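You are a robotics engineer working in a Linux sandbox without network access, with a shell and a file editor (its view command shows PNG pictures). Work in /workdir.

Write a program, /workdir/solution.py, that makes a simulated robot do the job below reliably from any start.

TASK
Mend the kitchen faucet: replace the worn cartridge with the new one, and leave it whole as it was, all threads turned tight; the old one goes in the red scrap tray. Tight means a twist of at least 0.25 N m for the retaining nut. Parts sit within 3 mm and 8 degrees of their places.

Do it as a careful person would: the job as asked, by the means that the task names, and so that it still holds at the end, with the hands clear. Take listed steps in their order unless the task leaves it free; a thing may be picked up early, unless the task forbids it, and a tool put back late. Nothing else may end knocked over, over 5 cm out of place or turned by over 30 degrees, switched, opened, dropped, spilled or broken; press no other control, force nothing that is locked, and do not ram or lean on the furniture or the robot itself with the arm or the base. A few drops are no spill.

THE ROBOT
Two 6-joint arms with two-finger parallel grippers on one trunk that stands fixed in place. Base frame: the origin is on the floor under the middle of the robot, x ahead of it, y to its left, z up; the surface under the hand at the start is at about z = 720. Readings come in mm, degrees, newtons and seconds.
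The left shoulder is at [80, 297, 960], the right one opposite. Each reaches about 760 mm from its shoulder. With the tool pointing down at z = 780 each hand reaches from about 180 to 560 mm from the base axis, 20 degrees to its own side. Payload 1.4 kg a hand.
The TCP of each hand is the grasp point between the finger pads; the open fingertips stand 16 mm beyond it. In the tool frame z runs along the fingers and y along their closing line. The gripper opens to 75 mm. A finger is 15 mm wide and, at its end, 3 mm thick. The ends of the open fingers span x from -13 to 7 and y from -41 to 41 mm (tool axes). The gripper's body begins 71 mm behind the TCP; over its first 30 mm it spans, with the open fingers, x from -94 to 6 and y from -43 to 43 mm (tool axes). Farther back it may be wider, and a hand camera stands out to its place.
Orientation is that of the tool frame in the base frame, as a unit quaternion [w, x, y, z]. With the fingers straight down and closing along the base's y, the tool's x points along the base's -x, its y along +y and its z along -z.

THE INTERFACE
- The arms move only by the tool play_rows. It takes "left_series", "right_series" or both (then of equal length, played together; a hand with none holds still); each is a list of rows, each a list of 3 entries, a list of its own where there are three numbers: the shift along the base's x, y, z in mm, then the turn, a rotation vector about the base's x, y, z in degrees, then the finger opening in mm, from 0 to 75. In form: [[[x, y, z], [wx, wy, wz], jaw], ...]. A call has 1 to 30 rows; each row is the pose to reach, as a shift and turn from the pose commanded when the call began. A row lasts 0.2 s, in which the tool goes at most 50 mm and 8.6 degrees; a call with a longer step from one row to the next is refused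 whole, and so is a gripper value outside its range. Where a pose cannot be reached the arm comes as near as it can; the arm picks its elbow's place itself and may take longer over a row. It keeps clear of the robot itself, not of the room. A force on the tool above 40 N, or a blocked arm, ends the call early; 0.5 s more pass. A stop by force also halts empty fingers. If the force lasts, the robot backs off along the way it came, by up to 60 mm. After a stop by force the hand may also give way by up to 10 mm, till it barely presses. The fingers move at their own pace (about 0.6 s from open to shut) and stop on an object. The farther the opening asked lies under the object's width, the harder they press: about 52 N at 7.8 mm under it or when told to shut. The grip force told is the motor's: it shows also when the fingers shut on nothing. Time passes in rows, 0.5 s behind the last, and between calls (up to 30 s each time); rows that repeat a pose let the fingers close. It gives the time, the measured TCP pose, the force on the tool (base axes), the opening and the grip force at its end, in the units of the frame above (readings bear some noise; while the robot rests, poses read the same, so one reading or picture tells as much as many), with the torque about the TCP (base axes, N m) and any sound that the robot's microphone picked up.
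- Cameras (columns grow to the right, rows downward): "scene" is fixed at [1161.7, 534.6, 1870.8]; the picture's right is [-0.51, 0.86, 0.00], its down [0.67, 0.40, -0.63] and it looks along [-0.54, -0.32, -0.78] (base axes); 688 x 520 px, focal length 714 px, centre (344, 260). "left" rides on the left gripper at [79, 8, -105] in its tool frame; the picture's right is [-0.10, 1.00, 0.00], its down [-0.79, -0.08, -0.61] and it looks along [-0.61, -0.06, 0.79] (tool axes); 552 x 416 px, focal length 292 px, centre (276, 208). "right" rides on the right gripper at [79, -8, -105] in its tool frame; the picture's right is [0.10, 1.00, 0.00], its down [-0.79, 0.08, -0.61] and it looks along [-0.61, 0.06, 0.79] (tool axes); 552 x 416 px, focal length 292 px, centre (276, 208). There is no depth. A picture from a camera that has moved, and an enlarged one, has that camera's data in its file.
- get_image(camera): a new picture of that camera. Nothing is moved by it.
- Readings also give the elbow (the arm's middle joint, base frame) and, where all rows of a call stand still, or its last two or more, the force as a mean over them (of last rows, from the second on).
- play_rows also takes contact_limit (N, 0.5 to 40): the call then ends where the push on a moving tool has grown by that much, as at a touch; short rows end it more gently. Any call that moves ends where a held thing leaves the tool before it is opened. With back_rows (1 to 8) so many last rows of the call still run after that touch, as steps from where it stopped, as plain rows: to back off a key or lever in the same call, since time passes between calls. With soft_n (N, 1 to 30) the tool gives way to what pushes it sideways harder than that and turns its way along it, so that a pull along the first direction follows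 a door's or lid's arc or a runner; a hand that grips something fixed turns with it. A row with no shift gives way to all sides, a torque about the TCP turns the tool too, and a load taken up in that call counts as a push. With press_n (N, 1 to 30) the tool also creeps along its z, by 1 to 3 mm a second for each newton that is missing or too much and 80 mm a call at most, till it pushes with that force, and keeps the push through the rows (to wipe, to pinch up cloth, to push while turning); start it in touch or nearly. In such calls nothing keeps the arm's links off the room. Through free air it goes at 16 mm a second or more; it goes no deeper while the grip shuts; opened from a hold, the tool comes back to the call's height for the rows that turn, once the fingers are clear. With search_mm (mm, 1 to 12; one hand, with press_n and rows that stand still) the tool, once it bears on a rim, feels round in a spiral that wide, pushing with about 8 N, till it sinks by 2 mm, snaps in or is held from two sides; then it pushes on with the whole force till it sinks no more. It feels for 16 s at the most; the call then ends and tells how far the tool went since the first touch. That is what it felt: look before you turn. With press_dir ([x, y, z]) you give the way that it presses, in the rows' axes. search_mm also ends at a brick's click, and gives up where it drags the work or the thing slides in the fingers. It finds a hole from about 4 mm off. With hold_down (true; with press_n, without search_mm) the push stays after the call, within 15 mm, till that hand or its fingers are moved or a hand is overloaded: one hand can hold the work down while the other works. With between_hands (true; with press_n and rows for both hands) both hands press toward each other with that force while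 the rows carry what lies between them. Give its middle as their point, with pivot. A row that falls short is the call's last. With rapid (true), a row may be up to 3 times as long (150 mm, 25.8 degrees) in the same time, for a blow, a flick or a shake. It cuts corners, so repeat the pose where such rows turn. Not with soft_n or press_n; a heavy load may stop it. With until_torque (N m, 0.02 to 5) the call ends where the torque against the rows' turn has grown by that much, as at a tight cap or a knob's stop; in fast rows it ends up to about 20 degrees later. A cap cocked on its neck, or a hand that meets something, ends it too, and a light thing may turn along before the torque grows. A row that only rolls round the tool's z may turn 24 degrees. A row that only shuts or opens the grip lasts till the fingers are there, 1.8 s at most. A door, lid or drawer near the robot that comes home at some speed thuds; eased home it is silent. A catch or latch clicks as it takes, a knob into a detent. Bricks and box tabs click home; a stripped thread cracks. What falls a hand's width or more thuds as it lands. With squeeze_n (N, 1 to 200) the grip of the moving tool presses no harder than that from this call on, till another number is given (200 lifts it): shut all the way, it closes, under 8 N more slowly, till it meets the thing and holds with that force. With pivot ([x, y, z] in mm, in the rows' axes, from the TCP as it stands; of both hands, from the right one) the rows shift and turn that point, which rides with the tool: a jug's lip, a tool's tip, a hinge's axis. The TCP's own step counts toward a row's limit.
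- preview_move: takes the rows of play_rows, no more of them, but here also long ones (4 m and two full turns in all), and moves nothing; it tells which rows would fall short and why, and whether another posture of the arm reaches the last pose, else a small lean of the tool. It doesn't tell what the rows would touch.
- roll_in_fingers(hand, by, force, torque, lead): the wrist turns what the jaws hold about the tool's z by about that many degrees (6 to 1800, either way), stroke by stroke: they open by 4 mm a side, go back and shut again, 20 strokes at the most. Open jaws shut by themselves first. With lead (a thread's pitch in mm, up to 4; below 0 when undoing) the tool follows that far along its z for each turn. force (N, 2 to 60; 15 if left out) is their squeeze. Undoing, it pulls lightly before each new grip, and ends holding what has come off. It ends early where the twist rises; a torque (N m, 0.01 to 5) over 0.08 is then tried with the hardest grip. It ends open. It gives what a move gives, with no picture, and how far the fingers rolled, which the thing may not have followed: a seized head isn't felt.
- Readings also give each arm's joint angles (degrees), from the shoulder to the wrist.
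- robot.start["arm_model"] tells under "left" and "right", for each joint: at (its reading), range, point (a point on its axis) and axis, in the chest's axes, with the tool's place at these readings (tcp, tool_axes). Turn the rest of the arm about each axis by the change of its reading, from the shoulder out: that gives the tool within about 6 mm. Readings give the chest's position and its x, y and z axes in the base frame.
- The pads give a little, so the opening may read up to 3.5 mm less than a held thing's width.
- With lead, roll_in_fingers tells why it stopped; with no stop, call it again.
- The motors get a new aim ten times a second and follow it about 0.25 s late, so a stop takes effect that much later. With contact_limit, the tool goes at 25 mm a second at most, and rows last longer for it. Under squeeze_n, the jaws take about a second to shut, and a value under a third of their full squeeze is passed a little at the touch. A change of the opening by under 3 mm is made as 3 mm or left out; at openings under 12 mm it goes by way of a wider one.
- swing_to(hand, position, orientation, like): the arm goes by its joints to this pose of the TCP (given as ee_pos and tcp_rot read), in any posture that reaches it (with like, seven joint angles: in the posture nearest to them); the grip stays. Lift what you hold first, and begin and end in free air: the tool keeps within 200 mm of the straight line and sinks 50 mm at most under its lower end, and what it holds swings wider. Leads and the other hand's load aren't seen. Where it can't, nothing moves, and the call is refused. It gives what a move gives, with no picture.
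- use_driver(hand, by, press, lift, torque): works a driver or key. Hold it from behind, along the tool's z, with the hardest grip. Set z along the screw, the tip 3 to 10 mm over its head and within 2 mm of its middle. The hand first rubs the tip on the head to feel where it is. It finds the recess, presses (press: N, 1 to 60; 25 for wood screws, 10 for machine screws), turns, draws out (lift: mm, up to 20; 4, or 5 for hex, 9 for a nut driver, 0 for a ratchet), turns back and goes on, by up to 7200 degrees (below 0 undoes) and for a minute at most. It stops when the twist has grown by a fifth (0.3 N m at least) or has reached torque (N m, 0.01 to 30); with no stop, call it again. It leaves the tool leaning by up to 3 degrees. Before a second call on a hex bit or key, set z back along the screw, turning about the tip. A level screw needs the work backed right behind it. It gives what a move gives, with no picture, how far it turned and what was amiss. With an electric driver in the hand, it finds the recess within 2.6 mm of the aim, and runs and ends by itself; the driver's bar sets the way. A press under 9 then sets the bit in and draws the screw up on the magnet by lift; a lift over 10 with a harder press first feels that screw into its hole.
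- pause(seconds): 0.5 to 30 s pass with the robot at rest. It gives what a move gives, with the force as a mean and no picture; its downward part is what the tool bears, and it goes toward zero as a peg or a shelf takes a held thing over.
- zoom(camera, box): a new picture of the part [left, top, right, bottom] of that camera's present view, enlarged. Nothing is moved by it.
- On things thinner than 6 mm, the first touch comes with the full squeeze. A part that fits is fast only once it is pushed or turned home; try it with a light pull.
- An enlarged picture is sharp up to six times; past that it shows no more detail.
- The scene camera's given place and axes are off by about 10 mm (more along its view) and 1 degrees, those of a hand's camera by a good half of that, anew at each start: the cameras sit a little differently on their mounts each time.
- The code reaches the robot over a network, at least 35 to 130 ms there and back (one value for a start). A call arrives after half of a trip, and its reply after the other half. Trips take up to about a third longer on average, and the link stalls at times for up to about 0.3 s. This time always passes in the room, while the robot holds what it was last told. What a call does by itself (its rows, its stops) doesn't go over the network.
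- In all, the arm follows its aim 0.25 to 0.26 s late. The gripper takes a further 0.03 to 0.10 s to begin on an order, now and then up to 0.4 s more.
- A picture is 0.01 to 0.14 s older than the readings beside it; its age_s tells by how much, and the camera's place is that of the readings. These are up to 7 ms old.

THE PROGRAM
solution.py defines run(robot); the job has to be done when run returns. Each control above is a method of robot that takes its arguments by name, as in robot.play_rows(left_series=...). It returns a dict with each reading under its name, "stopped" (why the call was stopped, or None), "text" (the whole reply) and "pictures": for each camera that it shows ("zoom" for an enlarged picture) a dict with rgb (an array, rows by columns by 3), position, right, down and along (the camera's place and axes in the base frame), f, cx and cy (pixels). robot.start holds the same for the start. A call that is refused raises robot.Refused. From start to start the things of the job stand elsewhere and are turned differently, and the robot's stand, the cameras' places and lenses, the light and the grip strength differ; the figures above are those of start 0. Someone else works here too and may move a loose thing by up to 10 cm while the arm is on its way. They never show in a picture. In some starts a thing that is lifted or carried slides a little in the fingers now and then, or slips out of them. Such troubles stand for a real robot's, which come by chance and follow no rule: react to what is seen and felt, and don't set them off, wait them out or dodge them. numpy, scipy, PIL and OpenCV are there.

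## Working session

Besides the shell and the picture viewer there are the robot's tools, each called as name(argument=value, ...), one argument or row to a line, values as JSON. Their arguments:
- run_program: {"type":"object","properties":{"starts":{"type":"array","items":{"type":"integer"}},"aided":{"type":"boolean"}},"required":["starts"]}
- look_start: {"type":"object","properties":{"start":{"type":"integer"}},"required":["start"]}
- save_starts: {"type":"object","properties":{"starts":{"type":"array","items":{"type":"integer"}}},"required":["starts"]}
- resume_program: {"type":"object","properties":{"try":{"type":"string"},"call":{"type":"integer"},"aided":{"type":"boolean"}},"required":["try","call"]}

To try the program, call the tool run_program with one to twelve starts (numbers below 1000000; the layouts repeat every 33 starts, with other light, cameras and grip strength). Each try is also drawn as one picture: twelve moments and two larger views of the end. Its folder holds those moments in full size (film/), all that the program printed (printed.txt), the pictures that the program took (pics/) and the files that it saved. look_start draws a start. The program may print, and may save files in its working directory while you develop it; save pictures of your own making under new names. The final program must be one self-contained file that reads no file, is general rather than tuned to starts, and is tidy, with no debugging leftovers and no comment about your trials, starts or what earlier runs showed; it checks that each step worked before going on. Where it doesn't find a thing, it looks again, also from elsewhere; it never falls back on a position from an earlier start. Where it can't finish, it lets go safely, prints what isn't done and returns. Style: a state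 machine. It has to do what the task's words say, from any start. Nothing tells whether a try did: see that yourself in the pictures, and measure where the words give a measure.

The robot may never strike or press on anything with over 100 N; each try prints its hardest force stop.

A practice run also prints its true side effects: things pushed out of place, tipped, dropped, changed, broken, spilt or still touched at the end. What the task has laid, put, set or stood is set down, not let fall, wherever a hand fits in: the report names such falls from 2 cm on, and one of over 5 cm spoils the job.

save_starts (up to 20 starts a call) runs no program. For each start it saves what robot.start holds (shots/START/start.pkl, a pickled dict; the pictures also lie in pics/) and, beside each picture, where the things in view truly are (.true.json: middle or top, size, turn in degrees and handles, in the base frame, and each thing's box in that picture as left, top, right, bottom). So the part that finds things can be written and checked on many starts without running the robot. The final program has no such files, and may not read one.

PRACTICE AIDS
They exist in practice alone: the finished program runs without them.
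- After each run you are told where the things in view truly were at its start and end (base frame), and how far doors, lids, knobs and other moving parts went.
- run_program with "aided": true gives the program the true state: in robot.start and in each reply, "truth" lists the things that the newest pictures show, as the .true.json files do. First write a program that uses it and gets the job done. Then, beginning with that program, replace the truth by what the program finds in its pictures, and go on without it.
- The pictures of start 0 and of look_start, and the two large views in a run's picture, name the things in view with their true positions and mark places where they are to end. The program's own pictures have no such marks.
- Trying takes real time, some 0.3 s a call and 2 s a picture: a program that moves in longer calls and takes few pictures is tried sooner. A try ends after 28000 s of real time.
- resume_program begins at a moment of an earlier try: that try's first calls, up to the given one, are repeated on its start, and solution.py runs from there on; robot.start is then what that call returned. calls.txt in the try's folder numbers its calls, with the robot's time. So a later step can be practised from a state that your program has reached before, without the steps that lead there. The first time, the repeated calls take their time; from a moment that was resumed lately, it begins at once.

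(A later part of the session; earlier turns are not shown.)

```bash
cd /workdir; cat src/a_geometry.py src/c_arm.py; cat dev/hooks.py
```

```text
"""Replaces the worn cartridge of the kitchen faucet, with the left arm and its camera.

Places are given in the faucet's frame: the origin lies on the table under the faucet's axis,
and the axes are those of the robot's base. Units are mm, degrees, N and N m.
A pose is a 4 x 4 matrix; a part's own frame has its origin in the middle of its underside.
"""
from collections import namedtuple
from contextlib import suppress
from enum import Enum
from itertools import product
from operator import attrgetter

import cv2
import numpy as np
from numpy.linalg import inv, norm
from scipy import ndimage
from scipy.optimize import least_squares
from scipy.spatial.transform import Rotation

UP = np.array([0.0, 0.0, 1.0])
FINGERS_DOWN = np.diag([-1.0, 1.0, -1.0])
FINGERTIP = np.array([5.3, 0.0, 16.0])
PAD = np.array([1.0, 0.0, 11.0])
EASY_UP = np.array([-0.242, 0.0, -0.970])  # upward in the tool's frame, when the hand is most at ease
WIDE_OPEN = 75.0
ROBOT_FRONT = 165.0
ROOM_COLOUR = np.array([1.18, 1.0, 0.79])
BOARD_TOP = 18.0
BOARD_HOLES = np.array([[x, y, BOARD_TOP] for x in (-58, 58) for y in (-48, 48)])


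class Trouble(Exception):
    """A step did not work. Its weight tells how much of the patience with that step it uses up."""

    weight = 1


class Missing(Trouble):
    """A thing was looked for from all sides in vain."""

    weight = 4


class Slipped(Trouble):
    """The held part has left the fingers."""


# ---------------------------------------------------------------- geometry

def turn(vector):
    return Rotation.from_rotvec(vector, degrees=True).as_matrix()


def turn_vector(rotation):
    return Rotation.from_matrix(rotation).as_rotvec(degrees=True)


def pose(position=(0, 0, 0), rotation=None):
    result = np.eye(4)
    result[:3, 3] = position
    if rotation is not None:
        result[:3, :3] = rotation
    return result


def upright(position, yaw=0.0):
    return pose(position, turn([0, 0, yaw]))


def shifted(frame, shift):
    return pose(shift) @ frame


def apply(frame, points):
    return np.asarray(points, float) @ frame[:3, :3].T + frame[:3, 3]


def unit(vectors):
    return vectors / norm(vectors, axis=-1, keepdims=True)


def heading(vector):
    return np.degrees(np.arctan2(vector[1], vector[0]))


def along(angle):
    """Level unit vectors with these headings."""
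    angle = np.radians(angle)
    return np.stack([np.cos(angle), np.sin(angle), 0 * angle], -1)


def wrapped(angle, period=360.0):
    return (angle + period / 2) % period - period / 2


def tilt_of(frame):
    return np.degrees(np.arccos(np.clip(frame[2, 2], -1, 1)))


def hand_pose(position, yaw, pitch, roll=0.0):
    """The tool pointing down, its fingers leaning toward the heading yaw by pitch."""
    rotation = Rotation.from_euler("ZYX", [yaw, -pitch, roll], degrees=True).as_matrix()
    return pose(position, rotation @ FINGERS_DOWN)


def hand_angles(tool):
    return Rotation.from_matrix(tool[..., :3, :3] @ FINGERS_DOWN).as_euler("ZYX", degrees=True) * [1, -1, 1]


def between(start, end, shift, twist):
    """Poses on the straight way to the end, at most so many mm and degrees apart."""
    line, vector = end[:3, 3] - start[:3, 3], turn_vector(end[:3, :3] @ start[:3, :3].T)
    count = int(max(norm(line) / shift, norm(vector) / twist)) + 1
    return [pose(start[:3, 3] + line * share, turn(vector * share) @ start[:3, :3])
            for share in np.arange(1, count + 1) / count]


def way_through(corners, step, twist):
    """Hand poses on the straight way from each corner to the next, at most so many mm and degrees apart."""
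    poses = []
    for start, end in zip(corners, corners[1:]):
        shift, angles = (end - start)[:3, 3], hand_angles(start)
        change = hand_angles(end) - angles
        count = int(max(norm(shift) / step, norm(change) / twist)) + 1
        poses += [hand_pose(start[:3, 3] + shift * share, *(angles + change * share))
                  for share in np.arange(1, count + 1) / count]
    return np.array(poses)


def as_rows(start, poses, opening):
    return [[(goal[:3, 3] - start[:3, 3]).tolist(), turn_vector(goal[:3, :3] @ start[:3, :3].T).tolist(),
             float(opening)] for goal in poses]


def tool_reading(reply, side="left"):
    w, x, y, z = reply[side + "_tcp_rot"]
    return pose(reply[side + "_ee_pos"], Rotation.from_quat([x, y, z, w]).as_matrix())


def camera_reading(picture):
    axes = np.array([picture["right"], picture["down"], picture["along"]], float).T
    return pose(picture["position"], Rotation.from_matrix(axes).as_matrix())


# ---------------------------------------------------------------- moving the arm

class Arm:
    """Moves the left hand to true poses in the faucet's frame and takes its pictures."""

    def __init__(self, robot):
        self.robot = robot
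        self.model = ArmModel(robot.start)
        self.reply = robot.start
        self.command = tool_reading(self.reply)
        self.opening = WIDE_OPEN
        self.holding, self.least_gap = False, 0.0
        self.snapped = False

    @property
    def joints(self):
        return np.array(self.reply["left_joint angles"])[ArmModel.JOINTS]

    @property
    def tool(self):
        return self.model.corrected(self.joints, tool_reading(self.reply))

    @property
    def aim(self):
        """The true pose that is commanded now; the soft arm rests a little off it."""
        return self.model.corrected(self.joints, self.command)

    @property
    def gap(self):
        return self.reply["left_finger_gap"]

    @property
    def force(self):
        return np.array(self.reply["left_ft_force"])

    @property
    def twist(self):
        return self.reply["left_moment"][2]

    def play(self, poses, **options):
        """Plays read poses as rows. Returns whether they ran to their end."""
        for first in range(0, len(poses), 30):
            batch = poses[first:first + 30]
            self.reply = self.robot.play_rows(left_series=as_rows(self.command, batch, self.opening), **options)
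            self.command, reading = batch[-1], tool_reading(self.reply)
            self.snapped |= "snap" in self.reply["text"]
            short = "out of reach" in self.reply["text"]
            if self.reply["stopped"] or short:
                self.command = reading
            elif "press_n" in options:
                self.command = shifted(self.command, UP * ((reading - self.command)[2, 3] - 2 - options["press_n"] / 3))
            self.check_hold()
            if short:
                raise Trouble("the arm cannot get where it should")
            if self.reply["stopped"]:
                return False
        return True

    def check_hold(self):
        if self.holding and (self.gap < self.least_gap or "left the tool" in self.reply["text"]):
            self.holding = False
            raise Slipped("a part slipped out of the fingers")

    def follow(self, goals, **options):
        """Goes through true poses, one a row."""
        joints, miss = self.model.solve(goals)
        if miss[-1] > 15 or miss.max() > 45:
            raise Trouble("a place is out of reach")
        poses = [self.command]
        for goal in self.model.chain(joints)[0]:
            poses += between(poses[-1], goal, 49, 8.5)
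        return self.play(poses[1:], **options)

    def move(self, *goals, step=35.0, twist=7.5, **options):
        """Goes straight to each goal in turn, by at most step mm and twist degrees a row."""
        return self.follow([*way_through([self.aim, *goals], step, twist), goals[-1]], **options)

    def allow_for_lag(self, share):
        """Takes a share of the tool's lag as lasting, so that the next moves make up for it."""
        lag = tool_reading(self.reply) @ inv(self.command)
        place = self.command[:3, 3] + share * (apply(lag, self.command[:3, 3]) - self.command[:3, 3])
        self.command = pose(place, turn(share * turn_vector(lag[:3, :3])) @ self.command[:3, :3])

    def travel(self, goal, height):
        """Goes to a goal by way of a height that is clear of everything."""
        over = [shifted(end, UP * max(0.0, height - end[2, 3])) for end in (self.aim, goal)]
        way = way_through([self.aim, *over, goal], 35, 7.5)
        high = way[:, 2, 3] > height - 1
        way[high] = self.model.drawn_in(way[high])
        if not self.follow([*way, goal, goal]):
            raise Trouble("the hand met something on its way")
        self.allow_for_lag(0.4)

    def nudge(self, shift, **options):
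        return self.move(shifted(self.aim, shift), **options)

    def settle(self, goal, within, tries=3):
        """Creeps up to a goal in free air."""
        for _ in range(tries):
            if norm((goal - self.tool)[:3, 3]) < within:
                break
            if norm((goal - self.aim)[:3, 3]) < within + 1:
                self.allow_for_lag(0.6)
            if not self.move(goal, step=5):
                raise Trouble("the hand met something")

    def press(self, goals, force):
        """Goes through the poses while the tool sinks as far as a push of this force takes it."""
        level = UP * (self.aim - goals[0])[2, 3]
        return self.follow(shifted(np.array(goals), level), press_n=force, press_dir=[0, 0, -1])

    def rest(self):
        self.play([self.command] * 4)

    def grip(self, opening):
        self.opening, self.holding = opening, False
        self.rest()

    def look(self, around=None, radius=45.0):
        """A picture from the hand at rest; with points given, enlarged to show radius mm around them."""
        self.reply = self.robot.pause(seconds=0.5)
        self.check_hold()
        if around is None:
            picture = self.robot.get_image(camera="left")["pictures"]["left"]
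        else:
            whole = self.model.picture
            size = np.array(whole["rgb"].shape[1::-1])
            seen = apply(inv(self.tool @ self.model.mount()), np.atleast_2d(around))
            pixels = seen[:, :2] / seen[:, 2:] * whole["f"] + [whole["cx"], whole["cy"]]
            margin = radius * whole["f"] / seen[:, 2:]
            low, high = (pixels - margin).min(0), (pixels + margin).max(0)
            extent = size * np.clip(((high - low) / size).max(), 1 / 6, 1)
            corner = np.clip((low + high - extent) / 2, 0, size - extent)
            box = np.r_[corner, corner + extent].astype(int).tolist()
            picture = self.robot.zoom(camera="left", box=box)["pictures"]["zoom"]
        return View(picture, self.model, self.joints, self.gap)


"""Dev wrapper: builds the program from src/, logs calls, keeps views, allows resuming."""
import json,sys,os,glob,pickle,types,time,traceback
import numpy as np, cv2
np.set_printoptions(precision=2, suppress=True, linewidth=220)
def build(): return ''.join(open(f).read() for f in sorted(glob.glob('/workdir/src/*.py')))
def module(text=None):
    M=types.ModuleType('prog'); sys.modules['prog']=M
    text=text or build(); open('/tmp/prog_%d.py'%os.getpid(),'w').write(text)
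    exec(compile(text,'/tmp/prog_%d.py'%os.getpid(),'exec'),M.__dict__); return M
def log(*a):
    with open('log.txt','a') as f: print(*a,file=f)
class Proxy:
    def __init__(s,robot): s.r=robot; s.start=robot.start; s.Refused=robot.Refused; s.n=0; s.seen={}; s.truth={}
    def __getattr__(s,name):
        f=getattr(s.r,name)
        def call(**kw):
            r=f(**kw); s.n+=1; s.kw=kw
            for t in r.get('truth') or []: s.truth[t['name']]=t
            return r
        return call
def callers():
    L=[f.name for f in traceback.extract_stack() if 'prog_' in f.filename or f.filename.endswith('solution.py')]
    return '/'.join([n for n in L if n not in('run','play','follow','move','nudge','<module>','<lambda>','<listcomp>','match','bring','travel')][-2:])
def hook(M):
    play=M.Arm.play
    def p(s,poses,**o):
        try: return play(s,poses,**o)
        finally:
            r=s.reply; T=s.tool; e=M.tool_reading(r)[:3,3]-poses[-1][:3,3]
            extra=[l[:60]+(l[60:] if "reach" in l else "") for l in r['text'].split('\n') if not l.startswith(('left_','right_','chest','t:','left joints'))]
            log('#%d %.0fs'%(s.robot.n,r['t']),callers(),'p',T[:3,3].round(1),M.hand_angles(T).round(1),'e',e.round(1),'F',r['left_ft_force'],'Mz',r['left_moment'][2],'gap',r['left_finger_gap'],*extra)
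    M.Arm.play=p
    look=M.Arm.look; M.VIEWS=[]
    def l(s,*a,**k):
        v=look(s,*a,**k); v.n=s.robot.n
        M.VIEWS.append(dict(n=v.n,focal=v.focal,centre=v.centre,joints=v.joints,gap=v.gap,reading=v.reading,tool=v.tool,camera=v.camera,who=callers(),truth=dict(s.robot.truth)))
        pickle.dump(M.VIEWS,open('views.pkl','wb')); return v
    M.Arm.look=l
    M.FITS=[]; tr=M.track
    def t(view,shape,frame,spread,others=(),*a,**k):
        t0=time.time(); fr,sc=tr(view,shape,frame,spread,others,*a,**k)
        P=M.visible_edges(view,shape,fr,others)[0]; M.FITS.append((view.n,view.pixels(P),sc,isinstance(shape,M.Group)))
        pickle.dump(M.FITS,open('fits.pkl','wb'))
        log('    fit@%d'%view.n,callers(),'group' if isinstance(shape,M.Group) else '',fr[:3,3].round(2),M.Rotation.from_matrix(fr[:3,:3]).as_euler('ZYX',degrees=True).round(1),'score %.2f n %d'%(sc,len(P)))
        return fr,sc
    M.track=t
def views(M,run,start='*'):
    d=glob.glob('/workdir/runs/%03d_start%s'%(run,start))[0]; V=pickle.load(open(d+'/views.pkl','rb'))
    fs=sorted([f for f in glob.glob(d+'/pics/*.png') if '/000_' not in f and ('left' in f or 'zoom' in f) and json.load(open(f[:-4]+'.json')).get('position',[0,0,1500])[2]<1300],key=lambda f:int(os.path.basename(f).split('_')[0]))[-len(V):]
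    js=sorted(glob.glob(d+'/job_*.pkl')); gains=getattr(pickle.load(open(js[0],'rb')).arm.model,'gains',1) if js else 1
    class Lazy(M.View):
        def __init__(o): pass
        def __getattr__(o,k):
            if k not in('rgb','smooth','fields'): raise AttributeError(k)
            o.rgb=(cv2.imread(o.file)[:,:,::-1]*gains).astype('f4'); o.smooth=cv2.GaussianBlur(o.rgb,(0,0),.7); o.fields={}; return getattr(o,k)
        def free(o):
            for k in('rgb','smooth','fields'): o.__dict__.pop(k,None)
    out=[]
    for v,f in zip(V,fs):
        o=Lazy(); o.__dict__.update(v); o.file=f; out.append(o)
    return out
def jobs(M,run,start):
    """(call, file) of each saved state."""
    return [(int(os.path.basename(f)[4:8]),f) for f in sorted(glob.glob('/workdir/runs/%03d_start%s/job_*.pkl'%(run,start)))]
def load(M,f):
    job=pickle.load(open(f,'rb')); job.planner.__dict__.setdefault('tried',[])
    for p,q in zip(job.scene.parts,M.Scene(job.arm).parts):
        keep={k:getattr(p,k) for k in ('frame','lost','key_votes')}; p.__dict__.update(q.__dict__); p.__dict__.update(keep)
    return job
def job_at(M,run,start,n): return load(M,[f for k,f in jobs(M,run,start) if k<n][-1])

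def old_views(M,run,gap=75):
    out=[]; mount=M.pose(np.array([79.5,7.75,-104.55])+[9.54,-3.15,-4.09],M.turn([.616,.476,.085])@M.turn([-28.45,-31.33,91.76]))
    for d in pickle.load(open(glob.glob('/workdir/runs/%03d*/data.pkl'%run)[0],'rb')):
        o=M.View.__new__(M.View); c=d['c']; o.rgb=c['rgb'].astype('f4'); o.smooth=cv2.GaussianBlur(o.rgb,(0,0),.7); o.fields={}
        o.focal=c['f']; o.centre=np.array([c['cx'],c['cy']]); o.gap=gap
        o.camera=M.pose(d['pose'][0]-[480,120,720],d['pose'][1]); o.tool=o.camera@np.linalg.inv(mount); out.append(o)
    return out
def overlay(M,v,items,text='',k=2,im=None):
    if im is None: im=cv2.resize(v.rgb[:,:,::-1].clip(0,255).astype(np.uint8),None,fx=k,fy=k,interpolation=cv2.INTER_CUBIC)
    for i,(sh,fr,oth) in enumerate(items):
        P,_=M.visible_edges(v,sh,fr,oth)
        for u in v.pixels(P): cv2.circle(im,(int(u[0]*k*8-4),int(u[1]*k*8-4)),6*k,[(0,255,0),(255,0,255),(255,255,0)][i%3],-1,cv2.LINE_AA,3)
    cv2.putText(im,text,(5,16*k),0,.5*k,(0,255,255),k)
    return im
sys.path.insert(0,'/workdir/dev'); from mont import mont
def drive(M,robot,resume=None,stop=None,patch=None,strict=False,each=None):
    """Runs the job state by state; keeps a pickle at each state's start. resume=(try, call)."""
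    robot=Proxy(robot)
    if resume:
        job=pickle.load(open(sorted(glob.glob('/workdir/runs/%s/job_%04d_*.pkl'%resume))[-1],'rb')); robot.n=resume[1]
        job.robot=job.arm.robot=robot
        job.planner.__dict__.setdefault('tried',[])
        fresh=M.Scene(job.arm).parts
        for p,q in zip(job.scene.parts,fresh):
            keep={k:getattr(p,k) for k in ('frame','lost','key_votes')}; seat=p.seat; p.__dict__.update(q.__dict__); p.__dict__.update(keep)
    else: job=M.Job(robot)
    if patch: patch(job)
    k=0
    while job.state is not M.State.END:
        job.robot=job.arm.robot=job.mishaps=None; k+=1
        pickle.dump(job,open('job_%04d_%03d.pkl'%(robot.n,k),'wb')); job.robot=job.arm.robot=robot
        job.mishaps=(M.Trouble,ValueError,robot.Refused)
        if each: each(job)
        log('== %d %s %s  [cpu %.0f]'%(robot.n,job.state.name,job.part.name if job.part else '',time.process_time()))
        if stop and stop(job): break
        n=len(job.troubles); job.advance()
        if len(job.troubles)>n:
            log('!! TROUBLE',repr(job.troubles[-1]))
            if not isinstance(job.troubles[-1],M.Trouble): log(''.join(traceback.format_exception(job.troubles[-1])))
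            msg=(job.part.name if job.part else '',str(job.troubles[-1]))
            if msg!=getattr(robot.__dict__.get('last'),'v',None): print('TROUBLE at',robot.n,*msg)
            robot.last=types.SimpleNamespace(v=msg)
            if strict: break
    return job

def dropper(M,names,seed=0):
    """Practice only: lets each named part go once in mid-air, and skips steps that then fail."""
    done=set(); rng=np.random.default_rng(seed); mark={}
    def each(job):
        S,a,p=job.scene,job.arm,job.part; job.mishaps=(M.Trouble,ValueError,job.robot.Refused)
        if job.state is M.State.NEXT_STEP and p and p.name in mark: print('  RECOVERED',p.name,'calls',mark.pop(p.name),job.robot.n)
        if job.state is M.State.GIVE_UP and p.name in mark:
            print('  FAILED',p.name,'calls',mark.pop(p.name),job.robot.n,job.troubles[-1])
            if S.held:
                with M.suppress(M.Trouble): job.lower()
                S.let_go()
            job.steps=[s for s in job.steps if s[0] is not p]; job.state=M.State.NEXT_STEP
            if p.on_faucet: job.steps=[]
        if job.state in (M.State.PUT_ASIDE,M.State.SCRAP,M.State.MOUNT) and p.name in names and p.name not in done:
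            done.add(p.name); rng=np.random.default_rng(int(abs(a.model.fitted[0])*1000)+len(done)+seed)
            with M.suppress(M.Trouble):
                if p.on_faucet: end=job.planner.parking(p,S.grasp,a.gap)[1][:3,3] if p is not S.worn else S.tray.frame[:3,3]
                else: end=S.held_frame[:3,3]
                at=end*rng.uniform(.45,1)*[1,1,0]; y,pi,r=M.hand_angles(a.aim)
                T=M.hand_pose([0,0,0],M.heading(at-a.model.shoulder)+rng.uniform(-30,30),rng.uniform(5,45),rng.uniform(-25,25))
                T=M.shifted(T,at+[0,0,0]); T=M.shifted(T,M.UP*(rng.uniform(70,150)-p.lowest(T@M.inv(S.grasp))))
                S.travel(T)
            p.frame=S.held_frame; a.grip(75); p.lost=True; S.held=None; job.failed=job.state; job.state=M.State.RECOVER; mark[p.name]=job.robot.n
            log('!! DROP',p.name,p.frame[:3,3].round())
    return each

def file_view(M,model,f,gap):
    """A view from a saved picture of a try without log."""
    d=json.load(open(f[:-4]+'.json')); d['rgb']=cv2.imread(f)[:,:,::-1]
    reading=M.camera_reading(d)@np.linalg.inv(model.read_mount)
    keep=model.fitted,model.local; model.fitted,model.local=np.zeros(21),np.eye(4)
    joints=model.solve([reading])[0][0]; model.fitted,model.local=keep
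    v=M.View(d,model,joints,gap); v.n=int(os.path.basename(f).split('_')[0]); return v

def loser(M,share=1.0,seed=0):
    """Practice only: lets each part go once, at a random row of one of its carries; skips steps that then fail."""
    st=types.SimpleNamespace(job=None,plan=None,mark={},rng=None)
    travel=M.Arm.travel; as_rows=M.as_rows
    def tr(arm,goal,height):
        job=st.job; p=job and job.scene.held
        if not p or st.plan.get(p.name) is not job.purpose: return travel(arm,goal,height)
        del st.plan[p.name]
        def rows(start,poses,opening):
            R=as_rows(start,poses,opening); k=int(st.rng.integers(0,max(len(R)-3,1)))
            for r in R[k:]: r[2]=min(arm.gap+12,75.)
            del poses[k+3:]; M.as_rows=as_rows
            return R[:k+3]
        play=M.Arm.play
        def once(a,poses,**o):
            M.Arm.play=play; poses=list(poses[:30]); R=rows(a.command,poses,a.opening)
            a.reply=a.robot.play_rows(left_series=R); a.command=M.tool_reading(a.reply); a.holding=False
            st.mark[p.name]=a.robot.n; log('!! DROP',p.name,job.scene.held_frame[:3,3].round())
            raise M.Slipped('let go for practice')
        M.Arm.play=once
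        try: travel(arm,goal,height)
        finally: M.Arm.play=play
    M.Arm.travel=tr
    def each(job):
        S,a,p=job.scene,job.arm,job.part; st.job=job
        if st.plan is None or job.state is M.State.CALIBRATE:
            st.rng=np.random.default_rng(int(abs(a.reply['right_joint angles'][0])*1000+job.robot.start['pictures']['left']['rgb'].sum())%100000+seed)
            st.plan={q.name:(M.State.SCRAP if q is S.worn else M.State.MOUNT if q is S.new or st.rng.random()<.5 else M.State.PUT_ASIDE) for q in S.parts[:7] if st.rng.random()<share}
        if job.state is M.State.NEXT_STEP and p and p.name in st.mark: print('  RECOVERED',p.name,job.purpose.name,'calls',st.mark.pop(p.name),job.robot.n)
        if job.state is M.State.GIVE_UP and p and p.name in st.mark:
            print('  FAILED',p.name,job.purpose.name,'calls',st.mark.pop(p.name),job.robot.n,job.troubles[-1])
            if S.held:
                with M.suppress(M.Trouble): job.lower()
                with M.suppress(M.Trouble): S.let_go()
            job.steps=[s for s in job.steps if s[0] is not p]; job.state=M.State.NEXT_STEP
            if p.on_faucet or p is S.new: job.steps=[]
    return each
```

```bash
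cd /workdir; cat dev/lg.py dev/show.py; ls runs | tail -14; for s in 104 108 106; do echo == $s; grep -E "DROP|TROUBLE" runs/042_start$s/log.txt | head -40; done
```

```text
"""lg.py run start first last [regex to drop]: compact log."""
import sys,re,glob
d=glob.glob('/workdir/runs/%03d_start%s'%(int(sys.argv[1]),sys.argv[2]))[0]; a,b=int(sys.argv[3]),int(sys.argv[4]); n=0
for l in open(d+'/log.txt'):
    m=re.match(r'\s*(?:#|== |fit@)(\d+)',l); n=int(m.group(1)) if m else n
    if a<=n<=b and not(len(sys.argv)>5 and re.search(sys.argv[5],l)):
        l=re.sub(r'\s+',' ',l).replace('[ ','[').replace(' ]',']').replace('advance/','').replace('look_at/faucet_in ','').replace('. ',' ').replace('.]',']').replace(',','').strip()
        print(l[:210])
"""show.py run start first_call last_call [cols width]: montage of the program's pictures with its fits."""
import sys; exec(open('/workdir/dev/hooks.py').read())
run,start,a,b=int(sys.argv[1]),sys.argv[2],int(sys.argv[3]),int(sys.argv[4]); cols,w=(int(x) for x in (sys.argv[5:7] or (4,490)))
M=module(); d=glob.glob('/workdir/runs/%03d_start%s'%(run,start))[0]
F=pickle.load(open(d+'/fits.pkl','rb')) if os.path.exists(d+'/fits.pkl') else []
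ims=[]
for v in views(M,run,start):
    if not a<=v.n<=b: continue
    im=overlay(M,v,[],'%d %s'%(v.n,v.who)); fs=[f for f in F if f[0]==v.n]
    best=[max(g,key=lambda f:f[2]) for g in ([f for f in fs if f[3]],[f for f in fs if not f[3]]) if g] if 'spot' not in v.who and 'overlook' not in v.who else fs
    for n,U,sc,g in best if not os.environ.get('RAW') else []:
        for u in U: cv2.circle(im,(int(u[0]*16-4),int(u[1]*16-4)),14,(255,0,255) if g else (0,255,0),-1,cv2.LINE_AA,3)
        if len(U): cv2.putText(im,'%.2f'%sc,(int(U[:,0].max()*2),int(U[:,1].mean()*2)),0,1,(255,0,255) if g else (0,255,0),2)
    ims.append(im)
step=max(1,-(-len(ims)//30)); mont(ims[::step],'/workdir/tmp/m.png',cols,w)
040_start61
040_start62
040_start63
040_start64
042_start100
042_start101
042_start102
042_start103
042_start104
042_start105
042_start106
042_start107
042_start108
042_start99
== 104
!! DROP lever [ -15. -193.  134.]
!! TROUBLE Slipped('let go for practice')
!! TROUBLE Trouble('the lever does not stay where it belongs')
!! TROUBLE Trouble('the lever does not stay where it belongs')
!! TROUBLE Trouble('the lever does not stay where it belongs')
!! TROUBLE Trouble('the lever does not stay where it belongs')
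!! TROUBLE Trouble('the lever does not stay where it belongs')
!! TROUBLE Trouble('the lever does not stay where it belongs')
!! TROUBLE Trouble('the lever does not stay where it belongs')
!! TROUBLE Trouble('the lever does not stay where it belongs')
!! TROUBLE Trouble('the lever does not stay where it belongs')
!! DROP limit ring [ -31. -191.   75.]
!! TROUBLE Slipped('let go for practice')
!! DROP nylon ring [ 99.  34. 154.]
!! TROUBLE Slipped('let go for practice')
!! DROP worn cartridge [-151. -155.   87.]
!! TROUBLE Slipped('let go for practice')
!! TROUBLE Missing('the worn cartridge is nowhere to be seen')
!! TROUBLE Trouble('the hand cannot get at the worn cartridge')
!! DROP new cartridge [ -1.  -1. 112.]
!! TROUBLE Slipped('let go for practice')
!! DROP nut [ -7.  57. 154.]
!! TROUBLE Slipped('let go for practice')
== 108
!! DROP lever [ -13. -159.  158.]
!! TROUBLE Slipped('let go for practice')
!! TROUBLE Trouble('the lever does not stay where it belongs')
!! TROUBLE Trouble('the lever does not stay where it belongs')
!! TROUBLE Trouble('the lever does not stay where it belongs')
!! TROUBLE Trouble('the lever does not stay where it belongs')
!! TROUBLE Trouble('the lever does not stay where it belongs')
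!! TROUBLE Trouble('the lever does not stay where it belongs')
!! TROUBLE Trouble('the lever does not stay where it belongs')
!! TROUBLE Trouble('the lever does not stay where it belongs')
!! TROUBLE Trouble('the lever does not stay where it belongs')
!! DROP nut [ 67.  22. 154.]
!! TROUBLE Slipped('let go for practice')
!! TROUBLE Trouble('the fingers met something on their way to the nut')
!! TROUBLE Trouble('the fingers met something on their way to the nut')
!! DROP worn cartridge [-151. -154.   60.]
!! TROUBLE Slipped('let go for practice')
!! DROP nylon ring [ 33.  11. 151.]
!! TROUBLE Slipped('let go for practice')
!! DROP limit ring [ -23. -119.  152.]
!! TROUBLE Slipped('let go for practice')
== 106
!! DROP nut [ 54. 112. 154.]
!! TROUBLE Slipped('let go for practice')
!! TROUBLE Trouble('the nut is not where it was')
!! DROP worn cartridge [-151. -152.   60.]
!! TROUBLE Slipped('let go for practice')
!! TROUBLE Slipped('a part slipped out of the fingers')
!! DROP nylon ring [ 26.  57. 150.]
!! TROUBLE Slipped('let go for practice')
!! DROP lever [  -2. -196.  161.]
!! TROUBLE Slipped('let go for practice')
!! TROUBLE Slipped('a part slipped out of the fingers')
!! TROUBLE Slipped('a part slipped out of the fingers')
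!! TROUBLE Slipped('a part slipped out of the fingers')
```

```bash
cd /workdir; cat src/b_model.py src/d_view.py src/e_track.py
```

```text
# ---------------------------------------------------------------- the arm's model

class ArmModel:
    """Kinematics of the left arm, and how its true pose differs from the one that is read.

    The unknowns are the faucet's place, each joint's offset and its sag under gravity, and the
    camera's seat on the hand. They are fitted to sightings of known points of the faucet.
    """

    JOINTS = [0, 1, 3, 4, 5, 6]
    MASSES = np.array([0, 0, 1.25, 0.95, 0.4, 0.45, 0.25])
    SPREAD = np.r_[300, 300, 10, [2.0] * 6, [0.3] * 6, [5.0] * 3, [0.5] * 3]
    BACKLASH = 0.15
    LEAST_ELBOW = 26.0
    LEVER = 120.0  # mm of shift that count as much as a radian of turn

    def __init__(self, start):
        model = start["arm_model"]["left"]
        chest = np.array(start["chest position"])
        self.zero = np.array(model["at"])[self.JOINTS]
        self.points = np.array(model["point"])[self.JOINTS] + chest
        self.axes = unit(np.array(model["axis"], float)[self.JOINTS])
        self.cross = np.cross(np.eye(3), self.axes[:, None])
        self.tool = pose(np.array(model["tcp"]) + chest,
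                         Rotation.from_matrix(np.array(model["tool_axes"]).T).as_matrix())
        self.low, self.high = (np.array(model["range"], float)[self.JOINTS] + [2, -2]).T
        self.low[2] = self.LEAST_ELBOW
        self.picture = start["pictures"]["left"]
        self.gains = white_balance(self.picture["rgb"])
        self.read_mount = inv(tool_reading(start)) @ camera_reading(self.picture)
        self.guess = np.r_[0, 0, 720, np.zeros(18)]
        self.fitted = self.guess.copy()
        self.local = np.eye(4)

    @property
    def shoulder(self):
        return self.points[0] - self.fitted[:3]

    @property
    def front(self):
        """The x at which the robot's own body ends."""
        return ROBOT_FRONT - self.fitted[0]

    def chain(self, joints):
        """Tool poses, joint points and joint axes for rows of joint angles, in the base frame."""
        angles = np.radians(joints - self.zero)[:, :, None, None]
        turns = np.eye(3) + np.sin(angles) * self.cross + (1 - np.cos(angles)) * (self.cross @ self.cross)
        link = np.tile(np.eye(4), (len(joints), 1, 1))
        step, points, axes = link.copy(), [], []
        for i, (point, axis) in enumerate(zip(self.points, self.axes)):
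            points.append(link[:, :3, :3] @ point + link[:, :3, 3])
            axes.append(link[:, :3, :3] @ axis)
            step[:, :3, :3], step[:, :3, 3] = turns[:, i], point - turns[:, i] @ point
            link = link @ step
        return link @ self.tool, np.stack(points, 1), np.stack(axes, 1)

    def true_joints(self, joints, fitted):
        tools, points, axes = self.chain(joints)
        lumps = np.concatenate([points, tools[:, None, :3, 3]], 1)
        masses = np.triu(np.tile(self.MASSES, (6, 1)), 1)
        moments = masses @ lumps - masses.sum(1)[:, None] * points
        torques = (axes * np.cross(moments, -9.81e-3 * UP)).sum(2)
        return joints + fitted[3:9] + fitted[9:15] * torques

    def true_tools(self, joints, fitted):
        return self.local @ pose(-fitted[:3]) @ self.chain(self.true_joints(joints, fitted))[0]

    def corrected(self, joints, reading):
        """The true tool pose that goes with a read one."""
        return (self.true_tools(joints[None], self.fitted) @ inv(self.chain(joints[None])[0]))[0] @ reading

    def mount(self, fitted=None):
        fitted = self.fitted if fitted is None else fitted
        return shifted(self.read_mount, fitted[15:18]) @ pose(rotation=turn(fitted[18:21]))

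    def solve(self, goals):
        """Joint angles that bring the tool nearest to each goal, and by how many mm they miss."""
        goals = np.asarray(goals)
        bearing = heading((goals[:, :3, 3] - self.shoulder).T)
        joints = np.tile([0.0, 40, 90, 30, 90, 0], (len(goals), 1))
        joints[:, 0] = -bearing
        joints[:, 5] = np.clip(wrapped(heading(-goals[:, :3, 1].T) + 90 - bearing), self.low[5], self.high[5])
        miss, unsolved = np.zeros(len(goals)), np.arange(len(goals))
        for _ in range(40):
            step, miss[unsolved] = self.step_toward(goals[unsolved], joints[unsolved])
            size = abs(step).max(1)
            joints[unsolved] = np.clip(joints[unsolved] + step / np.maximum(1, size / 20)[:, None], self.low, self.high)
            unsolved = unsolved[size > 0.002 + 0.02 * miss[unsolved]]
            if not unsolved.size:
                break
        return joints, miss

    def step_toward(self, goals, joints):
        """The changes of the joint angles that lead toward the goals, and how far off these still are."""
        tools, points, axes = self.chain(self.true_joints(joints, self.fitted))
        goals = pose(self.fitted[:3]) @ inv(self.local) @ goals
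        twist = np.radians(turn_vector(goals[:, :3, :3] @ tools[:, :3, :3].transpose(0, 2, 1)))
        error = np.c_[goals[:, :3, 3] - tools[:, :3, 3], self.LEVER * twist]
        slopes = np.concatenate([np.cross(axes, tools[:, None, :3, 3] - points), self.LEVER * axes], 2)
        for _ in range(3):
            normal = slopes @ slopes.transpose(0, 2, 1) + 10 * np.eye(6)
            step = np.degrees(np.linalg.solve(normal, slopes @ error[..., None]))[..., 0]
            slopes[(joints <= self.low) & (step < 0) | (joints >= self.high) & (step > 0)] = 0
        return step, norm(error, axis=1)

    def ease(self, goals):
        """How far each pose keeps from the end of the arm's reach and roll, in degrees."""
        joints, miss = self.solve(goals)
        room = np.minimum(joints - self.low, self.high - joints).min(1)
        return np.where(miss < 0.5, room, -miss - 1)

    def drawn_in(self, goals):
        """The poses, each moved toward the shoulder at its own height, as far as it takes to keep the elbow bent."""
        pulls = np.arange(0.0, 121, 12)
        options = np.repeat(goals[:, None], len(pulls), 1)
        options[..., :2, 3] += pulls[:, None] * unit(self.shoulder[:2] - options[..., :2, 3])
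        ease = self.ease(options.reshape(-1, 4, 4)).reshape(len(goals), -1)
        return options[np.arange(len(goals)), (np.minimum(ease, 6) - pulls / 40).argmax(1)]

    def viewpoints(self, target, distances, yaws, pitches):
        """Tool poses within easy reach, high over everything, whose camera sees the target."""
        poses, mount, bearing = [], self.mount(), heading(target - self.shoulder)
        for distance, yaw, pitch, side in product(distances, yaws, pitches, (0, -0.3, 0.3)):
            hand = hand_pose([0, 0, 0], bearing + yaw, pitch)
            poses.append(shifted(hand, target - apply(hand @ mount, distance * unit(np.array([side, -0.28, 1])))))
        poses = np.array(poses)
        eyes = (poses @ mount)[:, :3, 3]
        return poses[(poses[:, 2, 3] > 185) & (eyes[:, 0] > self.front) & (eyes[:, 1] > -160) & (self.ease(poses) > 6)]

    def misses(self, view, points, pixels, joints, fitted):
        """For rows of joint angles, how far the points would be seen from their pixels, in radians."""
        offset = inv(self.chain(view.joints[None])[0][0]) @ view.reading
        cameras = self.true_tools(joints, fitted) @ offset @ self.mount(fitted)
        seen = (points - cameras[:, None, :3, 3]) @ cameras[:, :3, :3]
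        return (seen[..., :2] / seen[..., 2:] - (pixels - view.centre) / view.focal).reshape(len(joints), -1)

    def fit(self, sightings, tips=None):
        """Fits the unknowns to sightings, each a view, known points, and their pixels in the view.

        tips gives the fingertips' places in the tool's frame and their bearings from the camera.
        """
        whiteners = []
        for view, points, pixels in sightings:
            loose = view.joints + np.r_[np.zeros((1, 6)), self.BACKLASH * np.eye(6)]
            spread = self.misses(view, points, pixels, loose, self.fitted)
            spread = spread[1:] - spread[0]
            whiteners.append(inv(np.linalg.cholesky(spread.T @ spread + 4e-4 ** 2 * np.eye(pixels.size))))

        def residuals(fitted):
            seen = [whiten @ self.misses(*sighting, sighting[0].joints[None], fitted)[0]
                    for whiten, sighting in zip(whiteners, sightings)]
            if tips:
                points = apply(inv(self.mount(fitted)), tips[0])
                seen.append((points[:, :2] / points[:, 2:] - tips[1]).ravel() / 7e-4)
            return np.concatenate(seen + [(fitted - self.guess) / self.SPREAD])

        rough = least_squares(residuals, self.fitted, x_scale=self.SPREAD, max_nfev=10)
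        self.fitted = least_squares(residuals, rough.x, x_scale=self.SPREAD, max_nfev=10,
                                    loss="soft_l1", f_scale=3).x


# ---------------------------------------------------------------- pictures

class View:
    """A picture from the hand's camera, with the true poses of tool and camera."""

    def __init__(self, picture, model, joints, gap):
        self.rgb = (picture["rgb"] * model.gains).astype(np.float32)
        self.smooth, self.fields = cv2.GaussianBlur(self.rgb, (0, 0), 0.7), {}
        self.focal, self.centre = picture["f"], np.array([picture["cx"], picture["cy"]], float)
        self.joints, self.gap = joints, gap
        self.reading = camera_reading(picture) @ inv(model.read_mount)
        self.place(model)

    def place(self, model):
        self.tool = model.corrected(self.joints, self.reading)
        self.camera = self.tool @ model.mount()

    @property
    def eye(self):
        return self.camera[:3, 3]

    def pixels(self, points):
        seen = apply(inv(self.camera), points)
        return seen[..., :2] / np.maximum(seen[..., 2:], 1) * self.focal + self.centre

    def on_plane(self, pixels, height):
        flat = (np.asarray(pixels, float) - self.centre) / self.focal
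        rays = np.concatenate([flat, np.ones_like(flat[..., :1])], -1) @ self.camera[:3, :3].T
        return self.eye + rays * (height - self.eye[2]) / np.minimum(rays[..., 2:], -1e-3)

    def frames(self, points):
        pixels = self.pixels(points)
        return ((pixels > 3) & (pixels < np.array(self.rgb.shape[1::-1]) - 3)).all(-1)

    def shows(self, points):
        """Which points lie in the picture and not behind the hand."""
        inside = self.frames(points)
        eye, ends = apply(inv(self.tool), self.eye), apply(inv(self.tool), points)
        rays = ends - eye
        for distance in np.arange(85.0, 175.0, 3.0):
            x, y, z = np.moveaxis(eye + rays * np.minimum(1, distance / norm(rays, axis=-1, keepdims=True)), -1, 0)
            back, out = FINGERTIP[2] + 1 - z, abs(y) - self.gap / 2
            finger = (back > 0) & (out > -0.5) & (out < 6 + 0.45 * back) & (x < 11) & (x > -7 - 0.9 * back)
            inside &= ~(finger | (z < -62) & (x < 15))
        return inside

    def edge_field(self, blur):
        """For each pixel, three numbers that tell how clear an edge lies there, and which way."""
        if blur not in self.fields:
            image = cv2.GaussianBlur(self.rgb, (0, 0), blur)
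            x, y = (cv2.Sobel(image, -1, *order, scale=blur / 8) for order in ((1, 0), (0, 1)))
            xx, yy, xy = (x * x).sum(2), (y * y).sum(2), (x * y).sum(2)
            scale = 1 / (xx + yy + 9)
            self.fields[blur] = -1.5 * (xx + yy) * scale, 2.5 * (xx - yy) * scale, 5 * xy * scale
        return self.fields[blur]

    def colours(self, points, image=None):
        """Colours at an array of points with two or three dimensions."""
        pixels = (self.pixels(points) - 0.5).astype(np.float32)
        grid = pixels if pixels.ndim == 3 else pixels[None]
        found = cv2.remap(self.rgb if image is None else image, grid, None, cv2.INTER_LINEAR,
                          borderMode=cv2.BORDER_REPLICATE)
        return found if pixels.ndim == 3 else found[0]


def level_grid(middle, half, step):
    line = np.arange(-half, half + step / 2, step)
    x, y = np.meshgrid(line, line, indexing="ij")
    return np.stack([x, y, 0 * x], -1) + middle


def white_balance(rgb):
    """The gains that take a camera's colour cast out, judged by a picture of the room."""
    lit = rgb[(rgb.max(2) < 250) & (rgb[..., 1] > 60)].astype(float)
    return np.clip(ROOM_COLOUR / np.median(lit / lit[:, 1:2], 0), 0.8, 1.25)


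def is_wood(rgb):
    r, g, b = np.moveaxis(rgb + 1, -1, 0)
    return (r > 90) & (g > 0.68 * r) & (g < 1.04 * r) & (b < 0.88 * g)


def is_red(rgb):
    r, g, b = np.moveaxis(rgb + 3, -1, 0)
    return (r > 40) & (r > 1.85 * g) & (b > 0.7 * g)


def is_blue(rgb):
    r, g, b = np.moveaxis(rgb + 3, -1, 0)
    return (b > 40) & (b > 2 * r) & (b > 1.4 * g)


def is_pale(rgb):
    r, g, b = np.moveaxis(rgb + 3, -1, 0)
    return (g > 70) & (r < 1.22 * b) & (b < 1.5 * r)


def is_brass(rgb):
    r, g, b = np.moveaxis(rgb + 3, -1, 0)
    return (r > 50) & (b < 0.56 * g) & (g < 1.05 * r)


def is_olive(rgb):
    r, g, b = np.moveaxis(rgb + 3, -1, 0)
    return (r < 150) & (g > 0.74 * r) & (b < 0.8 * g)


def bare_table(view, grid, sample, slack=1.0):
    """Which points of a grid show the table's own colour, taken as the commonest in a sample of them."""
    shown, logs = view.shows(grid), np.log(view.colours(grid, view.smooth) + 4)
    if not (shown & sample).any():
        return np.zeros_like(shown)
    r, g, b = np.moveaxis(logs - np.median(logs[shown & sample], 0), -1, 0) / slack
    return shown & (abs(r - g) < 0.11) & (abs(b - g) < 0.15) & (g > -0.8) & (g < 0.25)


def outline_filled(mask):
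    """The convex hull of a mask's largest patch."""
    labels, count = ndimage.label(ndimage.binary_opening(mask, np.ones((3, 3))))
    if not count:
        raise Trouble("the table cannot be made out")
    cells = np.argwhere(labels == np.bincount(labels[labels > 0]).argmax())[:, ::-1].astype(np.int32)
    return cv2.fillConvexPoly(np.zeros(mask.shape, np.uint8), cv2.convexHull(cells), 1) > 0


def find_fingertips(views, model):
    """The fingertips' places in the tool's frame, and their bearings from the camera.

    The fingers are what stays dark and colourless in all the views.
    """
    places = FINGERTIP + np.array([[0, side * (views[0].gap / 2 + 1.5), 0] for side in (-1, 1)])
    bearings = []
    for tip in apply(inv(model.mount()), places):
        grid = level_grid([*(tip[:2] / tip[2]), 1], 0.08, 0.001)
        patches = [np.where(view.frames(rays := apply(view.camera, 100 * grid)), view.colours(rays) @ [1, 0, -1], -50)
                   for view in views]
        warmth = cv2.GaussianBlur(np.minimum(np.max(patches, 0), 60), (0, 0), 1.5)
        labels, _ = ndimage.label(warmth < 32)
        finger = grid[labels == np.bincount(labels[:, -1], minlength=2)[1:].argmax() + 1]
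        end = finger[finger[:, 1] < finger[:, 1].min(initial=1) + 0.008]
        if not 20 < len(end) < 300:
            return None
        bearings.append([end[:, 0].mean(), end[:, 1].min()])
    return places, np.array(bearings)


def find_board_holes(view, middle, within):
    """Places and pixels of the board's holes, if its middle lies within so far of a point."""
    step, light = 0.8, view.rgb[..., 0] + view.rgb[..., 1] + 8
    grid = level_grid([*middle[:2], BOARD_TOP], within + 70, step)
    plan = np.log(view.colours(grid, light))
    radius = norm(level_grid([0, 0, 0], 7.2, step), axis=2)
    depth = (cv2.erode(plan, ((radius > 5.2) & (radius < 6.6)).astype(np.uint8))
             - cv2.dilate(plan, (radius < 2).astype(np.uint8)))
    depth = cv2.GaussianBlur(depth, (0, 0), 1)
    peaks = grid[(depth == ndimage.maximum_filter(depth, 9)) & (depth > 0.25)]
    patch = level_grid([0, 0, 0], 6.6, 0.3)
    radius = norm(patch, axis=2)
    rim, spots = (radius > 5.2) & (radius < 6.5), []
    for spot in peaks:
        for _ in range(2):
            seen = view.colours(spot + patch, light)
            bright, dark = np.median(seen[rim]), np.median(seen[radius < 2])
            weight = np.clip(((bright - seen) / max(bright - dark, 1) - 0.3) / 0.4, 1e-6, 1) * (radius < 5.5)
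            spot = spot + np.average(patch, (0, 1), np.repeat(weight[..., None], 3, 2))
        around = spot + 6 * along(np.arange(0, 360, 20))
        if (2.9 < 0.3 * np.sqrt(weight.sum() / np.pi) < 4.8 and is_wood(view.colours(around)).mean() > 0.75
                and view.shows(around).all()):
            spots.append(spot)
    spots, best = np.reshape(spots, (-1, 3)), (0, BOARD_HOLES[:0], np.zeros((0, 2)))
    board = level_grid([0, 0, 0], 54, 6).reshape(-1, 3)
    board = board[(norm(board, axis=1) > 44) & (abs(board[:, 1]) < 50)]
    for spot, hole in product(spots, BOARD_HOLES):
        centre = spot - hole
        away = norm((centre - middle)[:2]) / within
        apart = norm(spots[:, None] - BOARD_HOLES - centre, axis=2)
        holes = np.flatnonzero(apart.min(0) < 18)
        top = centre + board + BOARD_TOP * UP
        shade = view.colours(top, light) / np.median(view.colours(spot + patch, light)[rim])
        wood = (is_wood(view.colours(top)) & (abs(shade - 1) < 0.2))[view.shows(top)]
        score = len(holes) - away + 2 * wood.sum() / len(board)
        if away < 1 and wood.sum() > 0.35 * len(wood) and score > best[0]:
            best = score, BOARD_HOLES[holes], view.pixels(spots[apart.argmin(0)[holes]])
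    return best[1:]


# ---------------------------------------------------------------- fitting shapes to pictures

class Shape:
    """A thing's solids and sharp edges.

    tubes: (inner radius, outer radius, bottom, top) round the z axis.
    circles: (radius, x, y, z) of level edges.
    blocks: (lower corners, upper corners) of convex prisms, counter-clockwise.
    balls: (x, y, z, radius) of rounded solids, which show no edges but hide what lies behind them.
    """

    def __init__(self, tubes=(), circles=(), blocks=(), balls=()):
        self.tubes, self.balls, self.faces = tubes, balls, []
        points, tangents = [], []
        for radius, *middle in circles:
            angles = np.linspace(0, 360, 16 + 3 * round(radius), endpoint=False)
            points.append(middle + radius * along(angles))
            tangents.append(along(angles + 90))
        for low, high in blocks:
            next_low, next_high = np.roll(low, -1, 0), np.roll(high, -1, 0)
            for start, end in zip(np.r_[low, high, low], np.r_[next_low, next_high, high]):
                count = round(np.sqrt(norm(end - start)) * 1.8)
                points.append(np.linspace(start, end, count + 2)[1:-1])
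                tangents.append(np.tile(unit(end - start), (count, 1)))
            lid = np.cross(high[1] - high[0], high[2] - high[1])
            normals = unit(np.r_[np.cross(next_low - low, high - low), [lid, -lid]])
            self.faces.append((normals, (normals * np.r_[low, high[:1], low[:1]]).sum(1)))
        self.points, self.tangents = np.concatenate(points), np.concatenate(tangents)

    def edges(self, eye):
        """Points and tangents of the sharp edges and of the round walls' outlines."""
        points, tangents = [self.points], [self.tangents]
        for _, radius, bottom, top in self.tubes:
            spread = np.degrees(np.arccos(min(1.0, radius / norm(eye[:2]))))
            heights = np.linspace(bottom, top, 2 + round((top - bottom) / 2.5))[1:-1, None] * UP
            for side in (-1, 1):
                points.append(radius * along(heading(eye) + side * spread) + heights)
                tangents.append(np.tile(UP, (len(heights), 1)))
        return np.concatenate(points), np.concatenate(tangents)

    def contains(self, points, skin=0.2):
        radii, heights = np.hypot(points[..., 0], points[..., 1]), points[..., 2]
        inside = np.zeros(heights.shape, bool)
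        for inner, outer, bottom, top in self.tubes:
            inside |= (radii >= inner) & (radii < outer - skin) & (heights > bottom) & (heights < top - skin)
        for normals, offsets in self.faces:
            inside |= (points @ normals.T < offsets - skin).all(-1)
        for *middle, radius in self.balls:
            inside |= ((points - middle) ** 2).sum(-1) < radius ** 2
        return inside


class Group:
    """Several shapes, each with its pose, that act as one."""

    def __init__(self, members):
        self.members = members

    def edges(self, eye):
        found = [(shape.edges(apply(inv(frame), eye)), frame) for shape, frame in self.members]
        return (np.concatenate([apply(frame, points) for (points, _), frame in found]),
                np.concatenate([tangents @ frame[:3, :3].T for (_, tangents), frame in found]))

    def contains(self, points):
        return np.any([shape.contains(apply(inv(frame), points)) for shape, frame in self.members], 0)


def prism(sides, half_width, bottom, top):
    corners = half_width / np.cos(np.pi / sides) * along((np.arange(sides) + 0.5) * 360 / sides)
    return corners + bottom * UP, corners + top * UP


def bar(start, end, half_width, bottom, top, rise=0.0):
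    corners = np.array([[start, -half_width, 0], [end, -half_width, rise],
                        [end, half_width, rise], [start, half_width, 0]])
    return corners + bottom * UP, corners + top * UP


def visible_edges(view, shape, frame, others=()):
    """The edge points that the view shows, and the direction across each edge."""
    points, tangents = shape.edges(apply(inv(frame), view.eye))
    points, tangents = apply(frame, points), tangents @ frame[:3, :3].T
    rays = unit(view.eye - points)
    probes = points[:, None] + rays[:, None] * np.geomspace(0.8, 260, 60)[:, None]
    across = np.cross(rays, tangents)
    seen = view.shows(points) & (norm(across, axis=1) > 0.3)
    for solid, place in ((shape, frame), *others):
        seen &= ~solid.contains(apply(inv(place), probes)).any(1)
    return points[seen], unit(across[seen])


def edge_agreement(view, points, across, blur, shifts):
    """For each shift in pixels, how well the picture's edges lie along the given ones, from 0 to 1."""
    a, b, c = view.edge_field(blur)
    pixels = view.pixels(points)
    x, y = unit(view.pixels(points + 0.1 * across) - pixels).T
    column, row = np.moveaxis((pixels + shifts[:, None]).astype(int), -1, 0)
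    at = np.clip(row, 0, a.shape[0] - 1), np.clip(column, 0, a.shape[1] - 1)
    return np.maximum(a[at] + b[at] * (x * x - y * y) + c[at] * 2 * x * y, 0).mean(1)


def search(view, shape, frames, reach, rise, others=()):
    """The best of some poses, each shifted by up to reach mm across the view.

    rise, from 0 to 1, tells how freely the height may change.
    """
    best = -1.0, frames[0]
    for frame in frames:
        points, across = visible_edges(view, shape, frame, others)
        if len(points) < 20:
            continue
        points, across = points[::1 + len(points) // 160], across[::1 + len(points) // 160]
        middle = points.mean(0)
        ray = unit(middle - view.eye)
        side = unit(np.cross(ray, UP + [1e-3, 0, 0]))
        onward = np.cross(side, ray) * [1, 1, rise + 0.005]
        step = max(reach / 20, 0.8 * norm(middle - view.eye) / view.focal)
        shifts = level_grid([0, 0, 0], reach, step).reshape(-1, 3)[:, :2]
        shifts = shifts @ np.array([side, onward / (onward @ np.cross(side, ray))])
        blur = round(max(1.0, 0.7 * step * view.focal / norm(middle - view.eye)))
        scores = edge_agreement(view, points, across, blur, view.pixels(middle + shifts) - view.pixels(middle))
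        if scores.max() > best[0]:
            best = scores.max(), shifted(frame, shifts[scores.argmax()])
    return best[1]


def edge_offsets(view, points, across, window):
    """How far across each edge point the picture's edge lies, and how clear it is, from 0 to 1."""
    pixel = norm(points - view.eye, axis=1).mean() / view.focal
    window = max(window, 2 * pixel)
    offsets = np.arange(-window - 2 * pixel, window + 2 * pixel, pixel / 3)
    colours = view.colours(points[:, None] + offsets[:, None] * across[:, None], view.smooth)
    slope = 3 * norm(ndimage.gaussian_filter1d(colours, 2, axis=1, order=1), axis=2)
    peaks = (slope == ndimage.maximum_filter1d(slope, 5, axis=1)) & (abs(offsets) < window)
    choice = (peaks * np.sqrt(slope) * np.exp(-1.2 * (offsets / window) ** 2)).argmax(1)
    strength = (peaks * slope)[np.arange(len(points)), choice]
    return offsets[choice], strength ** 2 / (strength ** 2 + 16), window


def track(view, shape, frame, spread, others=(), axes=np.eye(3), window=1.8):
    """Fits a shape's pose to the picture's edges. Returns the pose and a score from 0 to 1.

    spread tells how far the pose may be off: three shifts and three turns, in the given axes.
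    """
    start, change = frame, np.zeros(6)
    for share in (1, 0.8, 0.6, 0.45, 0.35, 0.3):
        points, across = visible_edges(view, shape, frame, others)
        if len(points) < 20:
            return start, 0.0
        if share == 1:
            pivot = points.mean(0)
        offsets, clear, width = edge_offsets(view, points, across, max(0.5, window * share))
        slopes = np.c_[across @ axes, np.radians(np.cross(points - pivot - axes @ change[:3], across)) @ axes]
        wanted = offsets + slopes @ change
        for _ in range(4):
            weight = clear / (1 + ((wanted - slopes @ change) / (0.3 * width)) ** 2) ** 2 / (0.7 * width) ** 2
            normal = slopes.T @ (weight[:, None] * slopes) + np.diag(np.power(spread, -2.0))
            change = np.linalg.solve(normal, slopes.T @ (weight * wanted))
        frame = pose(pivot + axes @ change[:3], turn(axes @ change[3:])) @ shifted(start, -pivot)
    points, across = visible_edges(view, shape, frame, others)
    if len(points) < 20:
        return start, 0.0
    blur = round(max(1.0, 0.2 * view.focal / norm(pivot - view.eye)))
    return frame, edge_agreement(view, points, across, blur, np.zeros((1, 2)))[0]
```

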